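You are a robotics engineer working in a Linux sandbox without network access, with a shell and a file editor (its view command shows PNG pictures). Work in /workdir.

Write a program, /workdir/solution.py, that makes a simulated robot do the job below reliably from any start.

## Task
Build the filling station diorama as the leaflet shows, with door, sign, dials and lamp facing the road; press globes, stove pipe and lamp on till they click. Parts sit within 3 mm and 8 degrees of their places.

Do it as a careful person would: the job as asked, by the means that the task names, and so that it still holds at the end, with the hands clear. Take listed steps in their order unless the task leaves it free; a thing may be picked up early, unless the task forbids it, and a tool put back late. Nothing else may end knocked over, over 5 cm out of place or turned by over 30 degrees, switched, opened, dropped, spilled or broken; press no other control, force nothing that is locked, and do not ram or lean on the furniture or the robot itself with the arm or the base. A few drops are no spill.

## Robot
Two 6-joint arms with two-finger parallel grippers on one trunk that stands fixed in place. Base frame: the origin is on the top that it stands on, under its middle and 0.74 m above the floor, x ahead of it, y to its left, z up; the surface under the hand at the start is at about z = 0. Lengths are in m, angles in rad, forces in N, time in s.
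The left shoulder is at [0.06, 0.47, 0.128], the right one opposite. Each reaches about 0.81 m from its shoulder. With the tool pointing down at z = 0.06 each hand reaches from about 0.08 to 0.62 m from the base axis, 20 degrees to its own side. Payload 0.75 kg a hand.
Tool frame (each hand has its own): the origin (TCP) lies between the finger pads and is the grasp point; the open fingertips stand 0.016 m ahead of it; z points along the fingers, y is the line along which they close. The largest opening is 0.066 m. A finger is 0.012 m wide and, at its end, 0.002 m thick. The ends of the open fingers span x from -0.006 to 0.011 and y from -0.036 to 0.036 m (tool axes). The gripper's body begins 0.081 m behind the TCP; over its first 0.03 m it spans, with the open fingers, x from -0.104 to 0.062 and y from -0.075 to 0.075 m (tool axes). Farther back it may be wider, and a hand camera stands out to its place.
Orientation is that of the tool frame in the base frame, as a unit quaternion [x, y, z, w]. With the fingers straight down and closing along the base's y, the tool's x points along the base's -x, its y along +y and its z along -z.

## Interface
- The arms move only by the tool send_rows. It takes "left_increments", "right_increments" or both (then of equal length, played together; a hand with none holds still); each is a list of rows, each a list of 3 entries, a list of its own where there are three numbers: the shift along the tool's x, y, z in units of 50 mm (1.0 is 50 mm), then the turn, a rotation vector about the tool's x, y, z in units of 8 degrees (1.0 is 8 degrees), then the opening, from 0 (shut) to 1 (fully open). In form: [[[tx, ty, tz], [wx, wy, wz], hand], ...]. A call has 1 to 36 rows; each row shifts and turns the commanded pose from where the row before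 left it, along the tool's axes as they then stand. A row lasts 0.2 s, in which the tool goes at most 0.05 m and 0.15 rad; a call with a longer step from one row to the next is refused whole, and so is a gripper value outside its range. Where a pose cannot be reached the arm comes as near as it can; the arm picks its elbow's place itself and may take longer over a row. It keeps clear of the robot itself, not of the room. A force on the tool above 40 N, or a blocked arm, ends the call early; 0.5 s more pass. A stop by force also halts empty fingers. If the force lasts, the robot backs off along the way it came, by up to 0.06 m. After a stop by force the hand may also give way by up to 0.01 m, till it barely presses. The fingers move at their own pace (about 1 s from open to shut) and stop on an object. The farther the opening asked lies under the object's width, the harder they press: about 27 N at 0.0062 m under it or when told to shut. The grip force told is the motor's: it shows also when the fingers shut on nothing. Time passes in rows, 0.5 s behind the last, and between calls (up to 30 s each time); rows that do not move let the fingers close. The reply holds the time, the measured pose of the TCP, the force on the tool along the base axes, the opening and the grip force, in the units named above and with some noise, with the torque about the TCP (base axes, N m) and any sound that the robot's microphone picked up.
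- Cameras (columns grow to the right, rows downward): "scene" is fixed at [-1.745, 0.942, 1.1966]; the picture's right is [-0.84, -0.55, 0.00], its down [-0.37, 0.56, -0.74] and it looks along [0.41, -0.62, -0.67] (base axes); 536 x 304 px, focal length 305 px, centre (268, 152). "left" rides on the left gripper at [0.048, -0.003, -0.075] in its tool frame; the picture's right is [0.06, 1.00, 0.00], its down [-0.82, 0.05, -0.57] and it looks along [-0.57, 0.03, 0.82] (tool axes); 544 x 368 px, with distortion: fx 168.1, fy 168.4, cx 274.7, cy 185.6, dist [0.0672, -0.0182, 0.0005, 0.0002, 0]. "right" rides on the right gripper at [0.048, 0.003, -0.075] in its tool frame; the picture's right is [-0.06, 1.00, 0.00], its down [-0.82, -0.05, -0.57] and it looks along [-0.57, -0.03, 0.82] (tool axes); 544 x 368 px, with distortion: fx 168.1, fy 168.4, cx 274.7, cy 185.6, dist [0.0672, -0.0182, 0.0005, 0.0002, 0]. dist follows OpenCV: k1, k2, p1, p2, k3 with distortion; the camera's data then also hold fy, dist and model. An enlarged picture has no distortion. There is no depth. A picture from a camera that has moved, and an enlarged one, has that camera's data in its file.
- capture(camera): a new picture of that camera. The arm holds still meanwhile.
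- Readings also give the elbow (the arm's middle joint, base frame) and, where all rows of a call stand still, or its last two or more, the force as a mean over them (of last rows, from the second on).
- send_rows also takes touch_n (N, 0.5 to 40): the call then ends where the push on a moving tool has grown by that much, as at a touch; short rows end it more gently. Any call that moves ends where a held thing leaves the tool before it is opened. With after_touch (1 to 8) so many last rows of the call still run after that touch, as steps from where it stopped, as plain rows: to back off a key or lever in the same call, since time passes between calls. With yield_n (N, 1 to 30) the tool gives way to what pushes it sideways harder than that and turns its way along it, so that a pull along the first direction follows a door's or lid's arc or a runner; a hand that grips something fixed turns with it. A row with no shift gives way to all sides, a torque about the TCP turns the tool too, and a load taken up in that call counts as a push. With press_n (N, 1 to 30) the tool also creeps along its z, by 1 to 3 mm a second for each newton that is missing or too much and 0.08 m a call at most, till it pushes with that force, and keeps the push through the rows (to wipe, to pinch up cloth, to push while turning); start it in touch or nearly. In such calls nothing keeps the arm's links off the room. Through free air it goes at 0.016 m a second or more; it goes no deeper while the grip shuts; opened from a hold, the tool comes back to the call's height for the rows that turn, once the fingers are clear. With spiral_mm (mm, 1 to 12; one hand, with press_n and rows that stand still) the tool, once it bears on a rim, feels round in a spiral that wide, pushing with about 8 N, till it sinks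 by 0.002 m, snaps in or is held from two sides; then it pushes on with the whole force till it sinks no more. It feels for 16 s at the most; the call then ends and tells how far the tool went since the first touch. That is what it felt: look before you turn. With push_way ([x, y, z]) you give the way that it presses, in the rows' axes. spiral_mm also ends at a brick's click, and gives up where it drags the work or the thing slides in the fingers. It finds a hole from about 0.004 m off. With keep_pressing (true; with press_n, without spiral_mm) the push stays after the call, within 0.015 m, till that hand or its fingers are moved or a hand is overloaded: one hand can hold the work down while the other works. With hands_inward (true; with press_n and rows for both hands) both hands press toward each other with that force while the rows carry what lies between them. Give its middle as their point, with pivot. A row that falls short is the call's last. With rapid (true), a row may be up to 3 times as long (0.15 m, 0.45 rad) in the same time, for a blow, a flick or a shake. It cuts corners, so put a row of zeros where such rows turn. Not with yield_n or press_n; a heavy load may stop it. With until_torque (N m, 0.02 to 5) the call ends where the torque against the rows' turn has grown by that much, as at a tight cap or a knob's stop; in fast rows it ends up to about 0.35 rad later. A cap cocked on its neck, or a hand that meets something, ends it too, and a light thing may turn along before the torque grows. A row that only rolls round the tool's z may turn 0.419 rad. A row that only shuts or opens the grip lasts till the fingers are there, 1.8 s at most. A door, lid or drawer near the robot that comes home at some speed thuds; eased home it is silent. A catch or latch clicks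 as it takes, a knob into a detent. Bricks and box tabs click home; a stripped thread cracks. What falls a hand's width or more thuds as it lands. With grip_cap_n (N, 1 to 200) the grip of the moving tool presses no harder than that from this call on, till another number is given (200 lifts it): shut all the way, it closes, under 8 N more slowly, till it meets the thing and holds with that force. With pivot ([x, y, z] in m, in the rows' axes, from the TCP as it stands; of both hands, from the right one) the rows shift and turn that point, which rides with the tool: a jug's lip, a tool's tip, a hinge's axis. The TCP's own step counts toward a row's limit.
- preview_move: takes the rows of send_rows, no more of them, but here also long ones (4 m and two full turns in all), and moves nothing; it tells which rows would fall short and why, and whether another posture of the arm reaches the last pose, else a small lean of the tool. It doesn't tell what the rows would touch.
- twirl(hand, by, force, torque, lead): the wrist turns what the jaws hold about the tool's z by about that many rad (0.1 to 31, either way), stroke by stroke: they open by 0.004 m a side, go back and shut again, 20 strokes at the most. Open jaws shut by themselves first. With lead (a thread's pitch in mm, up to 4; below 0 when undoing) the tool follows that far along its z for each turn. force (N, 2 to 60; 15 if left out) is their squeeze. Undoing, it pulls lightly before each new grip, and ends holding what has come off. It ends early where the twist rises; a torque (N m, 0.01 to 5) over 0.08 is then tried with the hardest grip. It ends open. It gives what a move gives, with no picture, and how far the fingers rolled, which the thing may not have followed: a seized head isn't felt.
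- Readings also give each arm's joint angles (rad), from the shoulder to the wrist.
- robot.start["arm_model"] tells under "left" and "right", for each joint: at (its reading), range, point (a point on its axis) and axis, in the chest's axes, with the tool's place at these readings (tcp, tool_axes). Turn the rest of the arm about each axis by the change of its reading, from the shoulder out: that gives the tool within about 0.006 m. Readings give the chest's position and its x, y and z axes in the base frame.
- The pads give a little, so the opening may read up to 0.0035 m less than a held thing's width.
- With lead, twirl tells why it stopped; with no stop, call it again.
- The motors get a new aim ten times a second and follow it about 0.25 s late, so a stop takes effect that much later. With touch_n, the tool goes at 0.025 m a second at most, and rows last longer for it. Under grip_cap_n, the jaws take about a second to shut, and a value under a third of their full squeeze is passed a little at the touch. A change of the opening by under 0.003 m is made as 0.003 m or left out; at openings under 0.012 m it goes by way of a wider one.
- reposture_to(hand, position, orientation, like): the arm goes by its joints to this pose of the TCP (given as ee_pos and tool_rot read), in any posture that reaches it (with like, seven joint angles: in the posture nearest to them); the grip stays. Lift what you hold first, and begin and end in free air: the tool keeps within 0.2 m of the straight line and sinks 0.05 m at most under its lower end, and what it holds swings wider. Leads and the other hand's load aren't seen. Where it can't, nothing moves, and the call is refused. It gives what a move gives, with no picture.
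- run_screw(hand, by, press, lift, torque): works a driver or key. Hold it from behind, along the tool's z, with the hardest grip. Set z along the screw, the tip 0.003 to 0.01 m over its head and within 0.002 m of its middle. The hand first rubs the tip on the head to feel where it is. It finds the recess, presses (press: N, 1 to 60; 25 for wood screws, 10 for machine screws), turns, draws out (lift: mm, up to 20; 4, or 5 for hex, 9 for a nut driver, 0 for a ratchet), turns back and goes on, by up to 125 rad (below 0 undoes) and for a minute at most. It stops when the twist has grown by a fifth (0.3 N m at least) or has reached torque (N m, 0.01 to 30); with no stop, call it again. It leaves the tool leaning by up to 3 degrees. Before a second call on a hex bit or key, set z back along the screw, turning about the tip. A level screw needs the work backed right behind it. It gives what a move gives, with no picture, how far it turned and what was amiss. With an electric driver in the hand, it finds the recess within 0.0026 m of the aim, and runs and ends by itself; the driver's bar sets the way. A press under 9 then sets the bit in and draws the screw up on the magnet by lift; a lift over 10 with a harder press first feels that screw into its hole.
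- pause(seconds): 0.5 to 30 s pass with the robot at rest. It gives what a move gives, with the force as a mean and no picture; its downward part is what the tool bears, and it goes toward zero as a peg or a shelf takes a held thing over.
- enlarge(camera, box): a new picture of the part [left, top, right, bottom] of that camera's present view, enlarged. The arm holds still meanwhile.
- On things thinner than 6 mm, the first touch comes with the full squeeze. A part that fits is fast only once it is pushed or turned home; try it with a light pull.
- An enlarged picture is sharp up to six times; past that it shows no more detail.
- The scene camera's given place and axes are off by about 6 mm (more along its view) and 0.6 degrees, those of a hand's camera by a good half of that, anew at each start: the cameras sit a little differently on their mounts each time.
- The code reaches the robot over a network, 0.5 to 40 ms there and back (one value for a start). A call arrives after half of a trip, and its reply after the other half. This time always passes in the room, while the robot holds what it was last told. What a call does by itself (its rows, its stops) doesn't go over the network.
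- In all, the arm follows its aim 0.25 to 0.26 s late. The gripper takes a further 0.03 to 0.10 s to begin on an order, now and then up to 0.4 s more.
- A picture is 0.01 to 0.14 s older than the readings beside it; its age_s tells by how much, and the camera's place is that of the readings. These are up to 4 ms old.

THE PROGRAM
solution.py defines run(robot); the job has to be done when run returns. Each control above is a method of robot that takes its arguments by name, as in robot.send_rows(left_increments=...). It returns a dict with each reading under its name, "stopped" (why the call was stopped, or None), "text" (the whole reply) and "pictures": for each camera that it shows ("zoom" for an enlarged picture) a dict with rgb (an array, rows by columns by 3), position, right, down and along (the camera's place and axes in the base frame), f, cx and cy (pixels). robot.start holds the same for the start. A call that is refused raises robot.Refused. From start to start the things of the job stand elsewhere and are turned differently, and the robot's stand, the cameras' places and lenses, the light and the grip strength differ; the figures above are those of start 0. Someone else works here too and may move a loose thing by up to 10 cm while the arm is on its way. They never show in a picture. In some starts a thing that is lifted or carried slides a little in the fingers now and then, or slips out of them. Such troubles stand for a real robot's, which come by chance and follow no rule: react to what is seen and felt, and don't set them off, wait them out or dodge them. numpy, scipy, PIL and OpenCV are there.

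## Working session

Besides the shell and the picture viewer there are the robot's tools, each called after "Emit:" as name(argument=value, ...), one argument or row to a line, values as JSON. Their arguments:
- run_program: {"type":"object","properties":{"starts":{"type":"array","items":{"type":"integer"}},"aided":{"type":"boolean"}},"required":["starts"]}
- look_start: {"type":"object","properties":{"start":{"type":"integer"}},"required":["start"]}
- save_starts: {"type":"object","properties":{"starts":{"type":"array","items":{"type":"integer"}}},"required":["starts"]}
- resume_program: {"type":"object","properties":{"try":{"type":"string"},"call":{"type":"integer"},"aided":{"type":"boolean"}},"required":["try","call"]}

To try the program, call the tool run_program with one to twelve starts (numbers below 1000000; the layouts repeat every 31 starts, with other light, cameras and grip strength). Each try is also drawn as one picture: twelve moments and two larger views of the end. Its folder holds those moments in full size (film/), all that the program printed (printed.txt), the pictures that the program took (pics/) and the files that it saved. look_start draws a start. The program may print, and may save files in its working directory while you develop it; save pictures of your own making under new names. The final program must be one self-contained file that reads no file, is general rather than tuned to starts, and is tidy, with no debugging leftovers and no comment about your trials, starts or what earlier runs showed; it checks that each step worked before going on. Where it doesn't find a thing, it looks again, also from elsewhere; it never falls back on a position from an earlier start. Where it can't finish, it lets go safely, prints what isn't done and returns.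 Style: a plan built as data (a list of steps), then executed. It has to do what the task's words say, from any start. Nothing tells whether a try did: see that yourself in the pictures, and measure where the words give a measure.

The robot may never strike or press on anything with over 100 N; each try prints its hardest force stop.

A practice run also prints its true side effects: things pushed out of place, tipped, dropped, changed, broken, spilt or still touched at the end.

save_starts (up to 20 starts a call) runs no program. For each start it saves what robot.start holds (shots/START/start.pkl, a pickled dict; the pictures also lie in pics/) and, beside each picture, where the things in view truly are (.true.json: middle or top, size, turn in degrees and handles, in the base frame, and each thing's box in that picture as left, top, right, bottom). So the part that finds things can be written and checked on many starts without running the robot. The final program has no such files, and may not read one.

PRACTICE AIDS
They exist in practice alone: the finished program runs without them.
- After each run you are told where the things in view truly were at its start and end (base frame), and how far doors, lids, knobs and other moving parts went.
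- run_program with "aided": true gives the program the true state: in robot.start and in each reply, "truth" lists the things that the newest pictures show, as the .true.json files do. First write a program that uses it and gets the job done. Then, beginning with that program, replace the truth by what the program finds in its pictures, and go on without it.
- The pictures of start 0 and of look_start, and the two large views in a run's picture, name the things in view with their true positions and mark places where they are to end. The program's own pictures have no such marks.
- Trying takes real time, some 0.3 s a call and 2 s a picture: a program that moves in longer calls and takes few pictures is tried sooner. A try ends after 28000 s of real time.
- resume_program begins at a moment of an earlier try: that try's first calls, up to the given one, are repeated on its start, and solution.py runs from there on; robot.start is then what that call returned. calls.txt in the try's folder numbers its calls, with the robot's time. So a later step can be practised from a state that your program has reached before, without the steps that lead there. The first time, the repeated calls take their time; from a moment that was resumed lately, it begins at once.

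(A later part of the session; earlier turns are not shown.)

```bash
cd /workdir && cat src/00_head.py src/25_kit.py src/55_room.py
```

```text
"""Builds the filling station diorama with two arms and their hand cameras.

Every part is modelled as a few convex solids. The models are fitted to the edges in the hand
cameras' pictures: to find the parts, to measure how the arms truly stand, and to line a held part
up with its place. Grasps and regrasps are searched for with the arms' kinematics and a model of
the gripper. The job itself is the list PLAN at the end of the file.
"""
from contextlib import suppress
from dataclasses import dataclass, replace
from functools import cached_property, lru_cache
from itertools import product
from typing import NamedTuple

import cv2
import numpy as np
from scipy.linalg import block_diag
from scipy.spatial.transform import Rotation

MM = 0.001
DEG = np.pi / 180
X, Y, Z = np.eye(3)
HANDS = ("left", "right")


BALL_RADIUS, BALL_HEIGHT = 10 * MM, 17 * MM
UPRIGHT, UPSIDE_DOWN = np.eye(3), spin(X * np.pi)
ON_FACE, ON_BACK, ON_LEFT, ON_RIGHT = (spin(axis * np.pi / 2) for axis in (X, -X, -Y, Y))


class Hold(NamedTuple):
    """Where a part may be gripped (mm). Held so, it has to slide the last `slide` mm to its seat by itself."""
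    axis: np.ndarray
    point: tuple
    dislike: float = 0.0
    slide: float = 0.0


@dataclass(eq=False)
class Kind:
    """What is known of a part beforehand.

    rests: the ways it may lie. turns: in how many ways round it fits (0: any).
    mark: the radius of a faint ring that alone tells its underside from its top.
    printed: the spans of x and z (mm) in which its front is printed and its back is plain.
    head: for a part that may roll between the pads, the piece that shows how far it has.
    twin: the kind of part that may be taken for it from afar."""
    model: Model
    rests: list
    turns: int
    holds: list = ()
    ball: bool = False
    racked: bool = False
    mark: float = 0.0
    printed: tuple = ()
    head: Model = None
    twin: str = ""

    def __post_init__(self):
        self.rests, self.holds = np.array(self.rests), [Hold(*hold) for hold in self.holds]
        self.rack = rack_model(1.2 * self.model.high[0] / MM)
        self.ways_round = np.array([turn(Z, 2 * np.pi * k / (self.turns or 24)) for k in range(self.turns or 24)])
        upended = nudge(np.r_[0, 0, 0, np.pi * X], self.model.middle)
        self.reverse = upended if self.mark else turn(Z, np.pi * bool(self.printed))
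        self.look_alikes = np.concatenate([self.ways_round, self.reverse @ self.ways_round])

    @cached_property
    def in_rack(self):
        return Kind(Model(self.model.solids + self.rack.solids), [UPRIGHT], self.turns)


def upper_edge(height, *places):
    return [(Y, (s * x, 0, height), x / 12) for x in places for s in ((1, -1) if x else (1,))]


def pump_kind(paint):
    return Kind(pump_model(paint), [UPRIGHT, ON_FACE, ON_BACK, ON_LEFT, ON_RIGHT], 1,
                [(axis, (0, 0, z), dislike + (axis is X) / 4) for axis in (X, Y) for z, dislike in ((44, 0), (34, 0.2))]
                + [hold for s in (-1, 1) for hold in ((Y, (5 * s, 0, 34), 4), (X, (0, 4 * s, 38), 4))],
                printed=((-6.5, 6.5), (9, 49)))


KINDS = {
    "front": Kind(front_model(), [UPRIGHT], 1, upper_edge(66, 0, 10, 20), racked=True, printed=((15, 35), (22, 70))),
    "back": Kind(back_model(), [UPRIGHT], 2, upper_edge(66, 0, 10, 20), racked=True),
    "side": Kind(side_model(), [UPRIGHT], 2, upper_edge(66, 0, 6) + [(X, (0, 0, 70), 3, 32)], racked=True),
    "roof": Kind(roof_model(), [UPRIGHT], 1, [(Y, (-9, 11, 18), 0), (Y, (-2, 11, 18), 0), (X, (-9, 9, 18), 0.3)]),
    "red pump": pump_kind("red"),
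    "yellow pump": pump_kind("yellow"),
    "drum": Kind(drum_model(), [UPRIGHT, ON_FACE], 0,
                 [(Y, (0, 0, 16), 0), (Y, (0, 0, 24), 0.1), (Z, (0, 0, 16), 2)], mark=4.7 * MM),
    "counter": Kind(counter_model(), [UPRIGHT, ON_FACE, ON_LEFT, UPSIDE_DOWN], 2,
                    [(Y, (0, 0, 21), 0), (Y, (0, 0, 14), 0.3), (Y, (10, 0, 18), 0.5), (X, (0, 0, 21), 0.5),
                     (X, (0, 0, 14), 0.6), (X, (0, 0, 28), 1.5), (Z, (0, 0, 15), 0.5)]
                    + [(Z, (x, y, 15), 4) for x, y in product((-13, 13), (-6, 0, 6))]),
    "island": Kind(island_model(), [UPRIGHT], 2, [(Y, (x, 0, 6.5), abs(x) / 10) for x in (0, 10, -10, 38, -38)]),
    "lamp": Kind(lamp_model(), [UPRIGHT, ON_LEFT, ON_RIGHT], 1,
                 [(spin(Z * a * DEG) @ Y, (0, 0, z), z / 20 - 1.5)
                  for z, angles in ((30, range(0, 180, 15)), (52, range(0, 180, 15)), (72, (-15, 0, 15)))
                  for a in angles],
                 head=Model([solid for solid in lamp_model().solids if solid.middle[1] < -2 * MM])),
    "sign": Kind(sign_model(), [UPRIGHT], 1, upper_edge(21, 0, 12), racked=True,
                 printed=((-30, 30), (13, 26)), twin="fence"),
    "fence": Kind(fence_model(), [UPRIGHT], 2, upper_edge(30, 0, 10), racked=True),
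    "pipe": Kind(pipe_model(), [UPRIGHT, ON_FACE], 0,
                 [(Y, (0, 0, 17), 0), (Y, (0, 0, 21), 0.1), (Y, (0, 0, 6), 0.5), (Z, (0, 0, 18.6), 4)]),
    "globe": Kind(globe_model(), [UPRIGHT, spin(X * 80 * DEG), UPSIDE_DOWN], 0,
                  [(Y, (0, 0, 17), 0), (Z, (0, 0, 13.4), 4)], ball=True),
}


# ---------------------------------------------------------------- the room: looking and finding a way

DOWN = np.diag([-1.0, 1, -1])
PICTURE_NOISE = spread(0.12 * MM, 0.08)
SIZE_DOUBT = 0.2 * MM
CLEAR_SHAPE = 0.68
CRUISING_HEIGHT = 0.1


def leaning(azimuth, tilt, roll):
    """Tool orientations whose fingers lean by `tilt` toward `azimuth`, rolled about the fingers."""
    angles = np.stack(np.broadcast_arrays(azimuth, -np.asarray(tilt)), -1).reshape(-1, 2)
    rolls = np.broadcast_arrays(azimuth, tilt, roll)[2].reshape(-1, 1)
    return Rotation.from_euler("ZY", angles).as_matrix() @ DOWN @ Rotation.from_euler("z", rolls).as_matrix()


def facing(point, spot):
    """The pose of a tool at a spot whose camera has a point in the middle of its view."""
    way = point - spot
    return frame(leaning(np.arctan2(way[1], way[0]), np.arctan2(norm(way[:2]), -way[2]) - 33 * DEG, 0)[0], spot)


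def by_size(view, thing):
    """The noise that a thing's doubtful size brings into its distance from the camera."""
    step = np.r_[(thing.middle - view.eye) * SIZE_DOUBT / thing.model.radius, 0, 0, 0]
    return np.outer(step, step)


def corners(model, pose, margin):
    return apply(pose, np.array(list(product(*zip(model.low - margin, model.high + margin)))))


class Room:
    """The robot and all that is known to stand round it."""

    def __init__(self, robot):
        self.robot, self.belief = robot, Belief()
        self.arms = {hand: Arm(self, hand) for hand in HANDS}
        self.table = Body(table_model(), np.eye(4))
        self.board = Thing(self.belief, board_model())
        self.base = Thing(self.belief, base_model())
        self.parts, self.bounds, self.clicks = [], [], 0

    def call(self, control, **arguments):
        try:
            reply = getattr(self.robot, control)(**arguments)
        except self.robot.Refused as refusal:
            raise Setback(f"{control} was refused: {refusal}") from refusal
        for arm in self.arms.values():
            if arm.hand + "_ee_pos" in reply:
                arm.read(reply)
        self.clicks += any(sound in str(reply.get("heard")) for sound in ("snap", "click"))
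        return reply

    def other(self, arm):
        return self.arms[HANDS[arm.hand == HANDS[0]]]

    def bodies(self, without=()):
        """All that shows in a picture, but for the hands."""
        things = [self.table, self.board, self.base] + [p for p in self.parts if p.found]
        things += [p.rack for p in self.parts if p.rack]
        return [Body(t.model, t.pose) for t in things if t not in without]

    def relief(self, without=()):
        held = [arm.held for arm in self.arms.values()]
        return Relief(self.bodies([*without, *held]) + self.bounds)

    # ------------------------------------------------------------ pictures

    def view(self, arm, picture):
        view = View(picture)
        view.arm = arm
        self.aim_view(view)
        view.balance(self.bodies())
        return view

    def aim_view(self, view):
        arm, other = view.arm, self.other(view.arm)
        view.pose, view.hand = arm.camera.pose, fingers(arm.pose, arm.opening) + gripper(other.pose, other.opening)

    def snap(self, arm, points=None):
        """A picture from a hand's camera: the whole view, or an enlargement that holds the given points."""
        if points is None:
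            return self.view(arm, self.call("capture", camera=arm.hand)["pictures"][arm.hand])
        lens = arm.lens
        local = apply(inv(arm.camera.pose), points)
        size = np.array(lens["rgb"].shape[1::-1])
        pixels = local[:, :2] / np.maximum(local[:, 2:], 0.02) * lens["f"] + [lens["cx"], lens["cy"]]
        low, high = np.clip(pixels.min(0), 0, size), np.clip(pixels.max(0), 0, size)
        span = size * np.clip(((high - low) / size).max(), 1 / 6, 1)
        corner = np.clip((low + high - span) / 2, 0, size - span)
        return self.enlarge(arm, [int(round(n)) for n in (*corner, *(corner + span))])

    def enlarge(self, arm, part):
        return self.view(arm, self.call("enlarge", camera=arm.hand, box=part)["pictures"]["zoom"])

    def focus(self, view, thing):
        """The point about which a thing is measured in a view."""
        return view.eye + 0.15 * view.pose[:3, 2] if thing in (self.board, self.base) else thing.middle

    def doubt(self, view, thing):
        return self.belief.relative(thing, view.arm.camera, self.focus(view, thing))[1]

    def match(self, view, thing, riders, cov, start=np.zeros(6)):
        """Fits a thing, with what rides on it, to a view, beginning a step away from its believed pose."""
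        about, things = self.focus(view, thing), (thing, *riders)
        moved = nudge(start, about)
        bodies = [Body(t.model, moved @ t.pose) for t in things]
        found = fit([view], bodies, self.bodies(things), apply(moved, about), cov)
        return replace(found, move=found.move @ moved)

    def observe(self, view, thing, riders=(), least=0.15, noise=PICTURE_NOISE):
        """Learns from how a thing shows in a view. The result has no support if it doesn't show well enough."""
        def measure(cov):
            found = self.match(view, thing, riders, 1.5 * cov)
            if found.count < 12 or found.shape < (0.45 if found.support >= least else CLEAR_SHAPE):
                found.support = 0.0
            return found

        noise = noise + by_size(view, thing)
        found = self.belief.learn(thing, view.arm.camera, self.focus(view, thing), measure, noise)
        self.aim_view(view)
        return found

    def regain(self, view, thing, jolt):
        """Observes a thing that may have been jolted out of its believed pose, by some times `jolt`."""
        axes = block_diag(*[thing.parent.pose[:3, :3]] * 2)
        known = 1.5 * (self.doubt(view, thing) + PICTURE_NOISE)
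        near = self.match(view, thing, (), known)
        if near.shape < 0.8 and near.count >= 12:
            scale = np.repeat([1, thing.model.radius], 3)
            ways, sizes, _ = np.linalg.svd(jolt * np.outer(scale, scale))
            steps = [times * ways[:, k] * np.sqrt(sizes[k]) / scale for k in range(3) for times in (-3, -1.5, 1.5, 3)]
            tries = [self.match(view, thing, (), known + axes @ jolt @ axes.T, axes @ step)
                     for step in [np.zeros(6)] + steps]
            far = max(tries, key=lambda f: (f.shape + f.support / 2) * min(1, f.count / (0.8 * near.count)))
            clearer = far.shape > max(near.shape + 0.15, CLEAR_SHAPE) and far.support > near.support
            if clearer and far.count > 0.7 * near.count:
                thing.put(thing.parent, far.move @ thing.pose, jolt / 9 + axes.T @ known @ axes)
        return self.observe(view, thing)

    def calibrate(self, view):
        """Learns from the fingers in a view how the camera sits on the hand."""
        arm, hand = view.arm, view.hand[:2]
        view.hand = []
        found = self.belief.learn(arm.jaws, arm.camera, view.eye,
                                  lambda cov: fit([view], hand, [], view.eye, cov), PICTURE_NOISE)
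        self.aim_view(view)
        return found

    def orient(self, view):
        """Learns from base and board in a view where the camera is, and whether the base has been pushed."""
        built = [p for p in self.parts if p.placed]
        if self.doubt(view, self.base)[:3, :3].trace() > (4 * MM) ** 2:
            self.observe(view, self.board, [self.base, *built], 0.3, spread(1.5 * MM, 0.5))
        found = self.observe(view, self.base, built, 0.36)
        if not found.support and found.count >= 12:
            if found.count > 80 and self.match(view, self.base, built, spread(12 * MM, 1.5)).support > 0.42:
                view.arm.loosen(0.6 * DEG)
                self.base.loosen(spread([8 * MM, 8 * MM, 0], [0, 0, 1.5]))
            found = self.observe(view, self.base, built, 0.22)
        view.oriented = found.support > 0
        self.observe(view, self.board, least=0.3)

    def look(self, arm, points=None):
        view = self.snap(arm, points)
        self.orient(view)
        return view

    # ------------------------------------------------------------ ways through free air

    def bulk(self, arm):
        """Points on a hand and its load, in the tool's frame, and the room that each needs."""
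        points, needs = hull(max(arm.opening, arm.asked)), HULL_NEEDS
        if arm.held:
            load = apply(arm.held.local, np.concatenate([skin(arm.held.model)[0], arm.held.model.points[::4]]))
            points, needs = np.concatenate([points, load]), np.r_[needs, np.zeros(len(load))]
        return points, needs

    def elbowroom(self, arm, postures, relief):
        """For each posture the room that an arm has beyond its needs: beside the relief, the mast and the other arm."""
        (points, needs), other = self.bulk(arm), self.other(arm)
        points = apply(arm.place_at(postures), points)
        by_hand = clearance([Body(HALO, other.pose)], points.reshape(-1, 3)).reshape(len(postures), -1)
        limbs = forearm(arm.hand, postures)[:, :, None] - forearm(other.hand, other.q)
        return np.min([(np.minimum(relief.room(points), by_hand) - needs / 2).min(1), off_mast(arm.hand, postures),
                       np.linalg.norm(limbs, axis=3).min((1, 2)) - 0.11], 0)

    def vantage(self, arm, poses, thing, doubt):
        """Of the poses that a hand reaches with room to spare, the one (if any) whose view best settles a doubt."""
        poses, other, body = np.array(poses), self.other(arm), Body(thing.model, thing.pose)
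        room = self.elbowroom(arm, arm.aim(poses), self.relief())
        ease = np.minimum(np.minimum(room / 0.011, arm.reaches(poses) / 0.05 + 0.6), 1)
        levers = np.array([carry(p - thing.middle)[:3] for p in corners(thing.model, thing.pose, 0)])
        view = View(arm.lens)
        view.f, view.centre, view.size = 3 * view.f, 3 * view.centre, 3 * view.size
        known = np.linalg.inv(doubt + PICTURE_NOISE)

        def doubt_left(pose):
            view.pose = pose @ arm.camera.local
            view.hand = fingers(pose, arm.asked) + gripper(other.pose, other.opening)
            line = outline(view, body, self.bodies([thing]), 9.0)
            _, jac, floor = leverage(view, body, line, thing.middle)
            seen = np.linalg.inv((jac.T * line.weights / (16 * floor ** 2)) @ jac + known / 100)
            left = np.linalg.inv(known + np.linalg.inv(seen + PICTURE_NOISE + by_size(view, thing)))
            return np.sum(levers @ left * levers)

        return sorted(poses[ease >= max(ease.max(), 0)], key=doubt_left)[:1]

    def route(self, arm, goal):
        """Postures that lead to a goal posture, rising and swerving to the arm's own side as far as it takes."""
        relief, ends, best = self.relief(), (arm.pose, arm.place_at(goal)), (-np.inf, None)
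        far, side = norm((ends[0] - ends[1])[:2, 3]) > 0.1, np.sign(SHOULDER[arm.hand][1])
        least = [far * (CRUISING_HEIGHT - apply(pose, self.bulk(arm)[0])[:, 2].min()) for pose in ends]
        for detour in sorted(product(product((0, 0.12), (0, 0.04, 0.08, 0.13, 0.19)), repeat=2), key=np.sum):
            stops = [arm.above(shift(y=side * aside) @ pose, max(up, low))
                     for (aside, up), low, pose in zip(detour, least, ends) if max(aside, up, low) > 0.01] + [goal]
            path = np.concatenate([np.linspace(a, b, int(np.abs(b - a).max() / 0.02) + 2)
                                   for a, b in zip([arm.q] + stops, stops)])
            room = self.elbowroom(arm, path, relief)
            to_start, to_end = (np.linalg.norm(arm.place_at(path)[:, :3, 3] - p[:3, 3], axis=1) for p in ends)
            wanted = np.minimum(np.minimum(room[0] + 0.2 * to_start, room[-1] + 0.2 * to_end) - 4 * MM, 10 * MM)
            spare = (room - wanted).min()
            if spare > best[0] and not np.any((room < 0) & (wanted > 4 * MM)):
                best = spare, stops
            if spare >= 0:
                break
        if best[1] is None:
            raise Setback(f"the {arm.hand} arm finds no clear way")
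        return best[1]

    def make_way(self, arm):
        """Parks the other hand; this one first, if it stands in the way of that."""
        try:
            self.park(self.other(arm))
        except Setback:
            self.park(arm)
            self.park(self.other(arm))

    def travel(self, arm, pose):
        """Takes a hand to a pose through free air."""
        self.make_way(arm)
        goal = arm.aim(pose)
        if arm.reaches(pose) < -0.12 or self.elbowroom(arm, goal[None], self.relief())[0] < -2.5 * MM:
            raise Setback(f"the {arm.hand} arm has no room where it is to go")
        arm.swing(self.route(arm, goal))

    def park(self, arm):
        """Takes a hand to its own side, from where its camera watches the base."""
        if not arm.parked:
            spot = np.array([0.27, np.sign(SHOULDER[arm.hand][1]) * 0.42, 0.2])
            arm.swing(self.route(arm, arm.aim(facing(self.base.middle, spot))))
            if not arm.held and arm.asked < WIDEST:
                arm.grip(WIDEST)
            arm.parked = True

    def stand_by(self, arm, thing, doubt):
        """Brings a free hand to where it best sees what the other one holds."""
        side = np.sign(SHOULDER[arm.hand][1])
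        angles = np.array([75, 105, 130, 150, 170]) * DEG
        poses = [facing(thing.middle, thing.middle + [out * np.cos(angle), side * out * np.sin(angle), up])
                 for angle, out, up in product(angles, (0.13, 0.17, 0.23), (0.05, 0.1, 0.15))]
        for pose in self.vantage(arm, [arm.pose] + poses, thing, doubt):
            if norm(pose - arm.pose) > 0:
                with suppress(Setback):
                    arm.swing(self.route(arm, arm.aim(pose)))
```

```bash
cd /workdir && cat src/58_parts.py src/60_survey.py src/65_grasp.py
```

```text
# ---------------------------------------------------------------- steps and their parts

@dataclass(frozen=True)
class Step:
    """One part's place on its host: position (mm), turn (degrees), and how far it slides down onto it (mm)."""
    name: str
    kind: str
    host: str
    at: tuple
    depth: float
    turn: float = 0.0
    clicks: bool = False


def lose(part, reason):
    part.found, part.rack = False, None
    raise Setback(f"the {part.name} {reason}")


class Part(Thing):
    def __init__(self, room, step):
        self.step, self.name, self.kind = step, step.name, KINDS[step.kind]
        super().__init__(room.belief, self.kind.model)
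        self.host = next((p for p in room.parts if p.name == step.host), room.base)
        self.found, self.placed, self.rack, self.move = False, False, None, None
        self.merit, self.odds, self.mishaps, self.refuted = 0.0, 0.0, 0.0, []

    def weigh(self, evidence):
        """Adds to the odds against the part's being reversed. Tells whether the belief had to be reversed."""
        wrong, self.odds = self.odds + evidence < 0, abs(self.odds + evidence)
        if wrong:
            self.local = self.local @ self.kind.reverse
        return wrong

    @property
    def rise(self):
        """How far the part has to be lifted to be free."""
        return max(self.step.depth * MM * (self.parent is self.host) + 0.012, 0.025)

    @property
    def grip(self):
        """The tool's pose for the grasp that was chosen."""
        return self.pose @ self.move.skew @ self.move.grasp

    @property
    def seat(self):
        return self.host.pose @ shift(*np.array(self.step.at) * MM) @ turn(Z, self.step.turn * DEG)


# ---------------------------------------------------------------- finding the base and the parts

TABLE_AREA = np.array([[0.08, -0.58], [0.62, 0.55]])
CLEAR_FIND = 0.44
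LOOSE_DOUBT = spread(2 * MM, 5.0)


def station_kind():
    """The board with the base on it, for telling roughly where both are."""
    top = 9 + 16
    return Kind(Model([box(390, 150, (0, 9), "mat"), box(140, (-80, 100), (9, top), "paving"),
                       decal("+z", top, (138, (-79, -60)), "road"), decal("+z", top, ((-113, -17), (21, 82)), "floor"),
                       decal("+z", top, ((-1, 138), (38, 99)), "grass")]), [UPRIGHT], 1)


def find_station(room, views):
    """Finds board and base in the first views; from then on the arms are measured against the board."""
    points, normals, paints, _ = skin(station_kind().model, 900)
    points, paints = points[normals[:, 2] > 0.9], paints[normals[:, 2] > 0.9]
    kinds, which, counts = np.unique(paints, return_inverse=True, return_counts=True)
    weights = (counts ** -0.5)[which]
    clues = [Clues(view, [room.table]) for view in views]
    maps = [cv2.blur(np.stack([likeness(c.tones, k) - 0.25 for k in kinds], -1), (3, 3)) for c in clues]
    rng = np.random.default_rng(0)
    places = rng.uniform([0.2, -0.3, -np.pi], [0.55, 0.3, np.pi], (6000, 3))
    for jitter in (1.0, 0.6, 0.3, 0.15, 0.07, 0.0):
        poses = frame(Rotation.from_euler("z", places[:, 2:]).as_matrix(), np.c_[places[:, :2], 0 * places[:, 0]])
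        values = 0
        for c, evidence in zip(clues, maps):
            v, u, seen = c.look_up(apply(poses, points))
            values = values + (evidence[v, u, which] * seen) @ weights
        keep = np.argsort(-values)[:20]
        places = np.repeat(places[keep], 40, 0) + rng.normal(size=(800, 3)) * jitter * [0.025, 0.025, 0.15]
    pose = poses[keep[0]] @ shift(z=9 * MM)
    room.board.put(None, pose, spread([0.02, 0.02, 0], [0, 0, 4]))
    room.base.put(room.board, pose @ shift(y=0.01), spread([3 * MM, 3 * MM, 0.1 * MM], [0.05, 0.05, 1]))
    for view in views:
        room.observe(view, room.board, [room.base], noise=spread(1.5 * MM, 0.5))


def set_out(room):
    """Finds board and base in the first pictures, and returns those."""
    views = [room.view(arm, arm.lens) for arm in room.arms.values()]
    for view in views:
        room.calibrate(view)
    find_station(room, views)
    for view in views:
        view.balance(room.bodies())
        room.orient(view)
    room.board.put(None, room.board.pose, np.zeros((6, 6)))
    for arm in room.arms.values():
        arm.loosen_mount()
    room.bounds = [Body(keep_out_model(), room.board.pose), Body(trunk_model(), np.eye(4))]
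    return views


def overlook(room, arm, pose):
    """The whole view from a pose, and enlargements of the ground before the fingers."""
    room.travel(arm, pose)
    room.look(arm)
    views = []
    for half in ([0, 0, 290, 196], [254, 0, 544, 196]):
        views.append(room.enlarge(arm, half))
        room.orient(views[-1])
    return views


def scan(room, inward):
    """Views of the whole table: each hand's camera sees its half, strip by strip."""
    views, middle = [], room.board.middle
    for arm in room.arms.values():
        y = middle[1] + np.sign(SHOULDER[arm.hand][1]) * (0.27 - inward)
        for x, tilt in ((middle[0] + 0.06, 6), (middle[0] + 0.11, 16), (middle[0] - 0.02, 0), (0.19, 0)):
            with suppress(Setback):
                views += overlook(room, arm, frame(leaning(0, tilt * DEG, 0)[0], [x, y, 0.19]))
        room.park(arm)
        views.append(room.look(arm))
    return views


def lay(room, part, pose, doubt=(1.5 * MM, 3.0)):
    """Notes that a part lies loose at a pose."""
    shifts, turns = doubt
    part.put(room.board, pose, spread([shifts, shifts, 0.6 * MM], [1.0, 1.0, turns]) * (4 if part.kind.ball else 1))
    part.found, part.placed = True, False
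    part.rack = Body(part.kind.rack, pose) if part.kind.racked else None


def setting(room, part):
    """What to look for of a loose part, the bodies round it, and the ground that it may lie on."""
    kind = part.kind.in_rack if part.kind.racked else part.kind
    return kind, room.bodies([part, part.rack]) + room.bounds, Relief([room.board, room.base])


def twins(room, part):
    return [p for p in room.parts if p.step.kind == part.kind.twin and not p.placed]


def area_round(point, reach):
    return point[:2] + np.array([[-reach], [reach]])


def seek(room, part, views, area):
    """Looks for a part in some views, within an area. Places where it was sought in vain count less."""
    part.found, part.rack, part.odds = False, None, 0.0
    kind, known, ground = setting(room, part)
    clues = [Clues(view, known) for view in views]
    finds = search(kind, clues, known, ground, area, 3 + 5 * kind.ball + len(part.refuted))
    merits = [f.merit - 0.25 * sum(norm(apply(f.pose, part.centre) - place) < 0.015 for place in part.refuted)
              for f in finds]
    part.merit = max(merits, default=0.0)
    if part.merit > 0.3:
        lay(room, part, finds[np.argmax(merits)].pose)
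        for c in best_clues(part.model, part.pose, clues, 5 * bool(part.kind.printed)):
            part.weigh(by_sides(part.kind, examine(kind, part.pose, c, known, ground).pose, c.view, known))


def take_stock(room, views=()):
    """Scans the table, from other places if need be, till every loose part has shown clearly."""
    for inward in (0.0, 0.1, -0.07):
        unsure = [p for p in room.parts if not p.placed and not (p.found and p.merit > CLEAR_FIND)]
        unsure += [twin for p in unsure for twin in twins(room, p) if twin not in unsure]
        if unsure:
            views = [*views, *scan(room, inward)]
        for part in unsure:
            part.found, part.rack = False, None
        for part in sorted(unsure, key=lambda p: list(KINDS).index(p.step.kind)):
            seek(room, part, views, TABLE_AREA)


def look_for(room, part):
    """Looks for a part round the place where it last was, then all over the table."""
    if part.parent:
        place = part.middle
        arm = min(room.arms.values(), key=lambda a: norm(SHOULDER[a.hand] - place))
        way = place - SHOULDER[arm.hand]
        room.make_way(arm)
        views, arm.asked = [], WIDEST
        for swerve in (-0.5, 0.5):
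            rots = leaning(np.arctan2(way[1], way[0]) + swerve, np.array([25, 10, -10]) * DEG, 0)
            poses = [frame(rot, np.r_[place[:2], height] + back * rot[:, 0])
                     for rot, back in zip(rots, (0.06, 0.02, -0.04)) for height in (0.17, 0.23)]
            for pose in room.vantage(arm, poses, part, LOOSE_DOUBT):
                views += overlook(room, arm, pose)
        if views:
            seek(room, part, views, area_round(place, 0.14))
    if part.merit <= CLEAR_FIND or not part.found:
        take_stock(room)
    return part.found


# ---------------------------------------------------------------- choosing grasps and regrasps

JAW_MARGIN = 4.5 * MM
REGRASP_COST, AWKWARD = 9.0, 7.0
SKEWS = np.array([np.r_[0, 0, 0, angle * DEG * Z] for angle in (0, 6, -6, 12, -12)]
                 + [np.r_[spin(Z * k * np.pi / 4) @ [2.5 * MM, 0, 0.5 * MM], 0, 0, 0] for k in range(8)])
EASY_ELBOW = 0.9
NEAR_SPOTS = [(0, -0.14), (-0.21, -0.05), (0.21, -0.05)]
FAR_SPOTS = [(-0.06, -0.055)] + [(side * x, y) for side in (-1, 1) for x, y in ((0.14, -0.2), (0.3, 0.1), (0.44, 0.02))]


class Grasps:
    """All grasps of a kind of part, as tool poses in its frame: [grasp, way round the part]."""

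    def __init__(self, kind):
        points, rows = np.concatenate([skin(kind.model, 900)[0], kind.model.points]), []
        for (axis, point, dislike, slide), side, angle in product(kind.holds, (1, -1), np.arange(0, 360, 6) * DEG):
            way = spin(axis * angle) @ (X if axis is Z else -Z)
            rot = np.c_[np.cross(side * axis, way), side * axis, way]
            across = np.array(point) * MM + np.outer(np.arange(-WIDEST / 2, WIDEST / 2, MM / 2), axis)
            nominal = np.sum(clearance([Body(kind.model, np.eye(4))], across) < 0) * MM / 2
            for depth in (6 * MM, 9 * MM, 12 * MM):
                contact = np.array([FINGER_MIDDLE, 0, depth])
                pose = frame(rot, np.array(point) * MM - rot @ contact)
                local = apply(inv(pose), points)
                back = FINGER_TIP - local[:, 2]
                low, high = finger_span(back)
                half = np.abs(local[:, 1])
                swept = (back > -MM) & (local[:, 0] > low) & (local[:, 0] < high) & (half < WIDEST / 2)
                at_pads = swept & (back < FINGER_TIP - depth + 4 * MM)
                width = 2 * half[at_pads].max(initial=0)
                bulge = np.max((half - FINGER_LEAN * back)[swept], initial=0) - width / 2
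                opening = 2 * (half[swept].max(initial=0) + JAW_MARGIN)
                if (bulge < 0.8 * MM and width < nominal + 3 * MM and opening < WIDEST
                        and clearance([Body(HOUSING, pose)], points).min() > 4 * MM):
                    rows.append((pose, contact, width, opening, dislike + depth / (10 * MM), slide * MM))
        poses, self.contacts, self.widths, self.openings, self.dislikes, self.slides = map(np.array, zip(*rows))
        self.poses = kind.ways_round @ poses[:, None]

    def askew(self, skew):
        """What it costs to go in askew; the fingers must still pass the part."""
        pads = apply(inv(self.poses) @ skew @ self.poses, np.array([[-4, 0, 9], [12, 0, 9]]) * MM)
        return np.where(np.abs(pads[..., 1]).max(-1) < JAW_MARGIN - 1.5 * MM, 2.5, np.inf)


grasps_of = lru_cache(None)(Grasps)


def grasp_costs(arm, kind, pose, relief, rise, seated=False):
    """How awkward each grasp of a part at that pose is for an arm that has to rise from there."""
    grasps = grasps_of(kind)
    tools = pose @ grasps.poses
    costs = np.full(tools.shape[:2], np.inf)
    tilt, cant = np.arccos(np.clip(-tools[..., 2, 2], -1, 1)), np.abs(tools[..., 2, 1])
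    number, way = np.nonzero((tilt < 73 * DEG) & (cant < 0.4))
    tools = tools[number, way]
    raised = shift(z=rise) @ tools
    tools[:, 2, 3] += seated * grasps.slides[number]
    spare = np.min([arm.reaches(tools), arm.reaches(raised) + 0.05, arm.reaches(tools @ shift(z=-0.04)) + 0.05], 0)
    number, way, tools, raised, spare = (x[spare > 0] for x in (number, way, tools, raised, spare))
    stretch = np.maximum(EASY_ELBOW - np.minimum(arm.aim(tools), arm.aim(raised))[:, 2], 0)
    stages = (0, grasps.widths), (0, grasps.openings), (-0.022, grasps.openings), (-0.045, grasps.openings)
    room = np.min([(relief.room(apply(tools @ shift(z=back), hull(w[number]))) - HULL_NEEDS).min(1)
                   for back, w in stages], 0)
    jac = forward(arm.hand, joints(arm.hand, tools))[1]
    give = np.linalg.norm((jac[:, :3] / STIFFNESS) @ jac[:, 2, :, None], axis=(1, 2))
    cost = (grasps.dislikes[number] + (tilt[number, way] / (40 * DEG)) ** 2 + 30 * cant[number, way] ** 2
            + 0.06 / (spare + 0.03) + (stretch / 0.25) ** 2 + 4 * MM / (np.maximum(room, 0) + MM) + give / (1.5 * MM))
    costs[number, way] = np.where(room >= 0, cost, np.inf)
    return costs


def free_spots(room, relief, radius, wishes):
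    """Level places with room round them, near to some that are given in the base's axes."""
    places = lattice(TABLE_AREA + [[0.06, 0.1], [-0.06, -0.1]], 0.01)
    disc = lattice([[-1, -1], [1.01, 1.01]], 0.1)
    disc = disc[np.linalg.norm(disc, axis=1) <= 1]
    ground = relief.under(places)
    level = np.ptp(relief.under(places[:, None] + (radius + 4 * MM) * disc), axis=1) < 0.5 * MM
    free = relief.under(places[:, None] + (radius + 0.035) * disc).max(1) < ground + 12 * MM
    spots = np.c_[places, ground][level & free & (ground < 0.03)]
    wished = apply(room.base.pose, np.array([(x, y, 0) for x, y in wishes]))
    off_board = np.abs(spots[:, 2:] - room.board.pose[2, 3]) > 4 * MM
    cost = np.linalg.norm(spots[:, None, :2] - wished[:, :2], axis=2) + 0.04 * off_board
    return spots[np.unique(cost.argmin(0))] if len(spots) else spots


def way_stations(room, part, relief, wishes, as_it_lies):
    """Poses in which a part may be set down to be gripped anew, and how much each is disliked."""
    kind, model, poses, dislikes = part.kind, part.model, [], []
    spots = free_spots(room, relief, model.radius, wishes) if wishes and not kind.racked else []
    rests = [settle(model, frame(rest, 0.3 * X - rest @ model.middle), Relief([])) for rest in kind.rests]
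    for number, rest in enumerate(rests + [part.pose] * as_it_lies):
        lying = shift(*-apply(rest, model.middle)[:2], -(apply(rest, model.points)[:, 2] - model.pad).min()) @ rest
        turns = 1 if kind.turns == 0 and abs(rest[2, 2]) > 0.9 else 12
        for spot, k in product(spots, range(turns)):
            poses.append(shift(*spot) @ turn(Z, 2 * np.pi * k / turns) @ lying)
            dislikes.append((number > 0) * (3.0 if kind.turns == 0 else 0.5) + (number == len(rests)) * 5.0
                            + 20 * max(model.high[2] * rest[2, 2] - 0.06, 0))
    return poses, np.array(dislikes)


@dataclass
class Move:
    """One carry: the grasp's number, the tool in the part's frame, and the part's first and last pose.

    In a tight spot the fingers go in askew, and move the part by `skew` as they shut."""
    arm: Arm
    number: int
    grasp: np.ndarray
    skew: np.ndarray
    origin: np.ndarray
    goal: np.ndarray
    final: bool
    cost: float
    failures: int = 0


def plan_move(room, part):
    """The first carry on the best way to a part's seat."""
    kind, relief, arms = part.kind, room.relief([part]), list(room.arms.values())
    grasps = grasps_of(kind)

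    def costs_at(pose, rise=0.03, seated=False):
        return np.array([grasp_costs(arm, kind, pose, relief, rise, seated) for arm in arms])

    skews = [nudge(np.r_[step[:3] @ part.pose[:3, :3], step[3:] @ part.pose[:3, :3]], part.centre) for step in SKEWS]
    firsts = [costs_at(part.pose, part.rise) + part.mishaps]
    if firsts[0].min() > AWKWARD and not kind.racked and part.parent is not part.host:
        firsts += [costs_at(part.pose @ skew, part.rise) + part.mishaps + grasps.askew(skew) for skew in skews[1:]]
    first = np.min(firsts, 0)
    at_seat = costs_at(part.seat, part.step.depth * MM + 0.015, True)
    for wishes, good_enough in ([], REGRASP_COST + 6), (NEAR_SPOTS, 6 * REGRASP_COST), (NEAR_SPOTS + FAR_SPOTS, np.inf):
        stations, dislikes = way_stations(room, part, relief, wishes, good_enough == np.inf)
        goals, there = [part.seat] + stations, np.array([at_seat] + [costs_at(pose) for pose in stations])
        best, beyond = there.min(-1), np.r_[0, np.full(len(stations), np.inf)]
        for _ in range(3):
            onward = (best + beyond[:, None, None]).min(0)
            beyond[1:] = (best[1:] + onward).min((1, 2)) + REGRASP_COST + dislikes
        total = first.min(-1) + best + beyond[:, None, None]
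        if total.min() < good_enough or first.min() == np.inf:
            break
    goal, hand, number = np.unravel_index(total.argmin(), total.shape)
    if total.min() == np.inf:
        lose(part, "cannot be gripped and carried as it seems to lie")
    way = first[hand, number].argmin()
    grasp, release = grasps.poses[number, [way, there[goal, hand, number].argmin()]]
    skew = skews[np.argmin([costs[hand, number, way] for costs in firsts])]
    return Move(arms[hand], number, grasp, skew, part.pose, goals[goal] @ release @ inv(grasp), goal == 0, total.min())


def shun(room, part):
    """Makes the grasp last chosen for a part, and those like it, less attractive."""
    unlike = np.linalg.norm(grasps_of(part.kind).poses - part.move.grasp, axis=(2, 3))
    same_arm = np.array([arm is part.move.arm for arm in room.arms.values()])
    part.mishaps = part.mishaps + 2.5 * same_arm[:, None, None] * np.exp(-(unlike / 0.4) ** 2)
```

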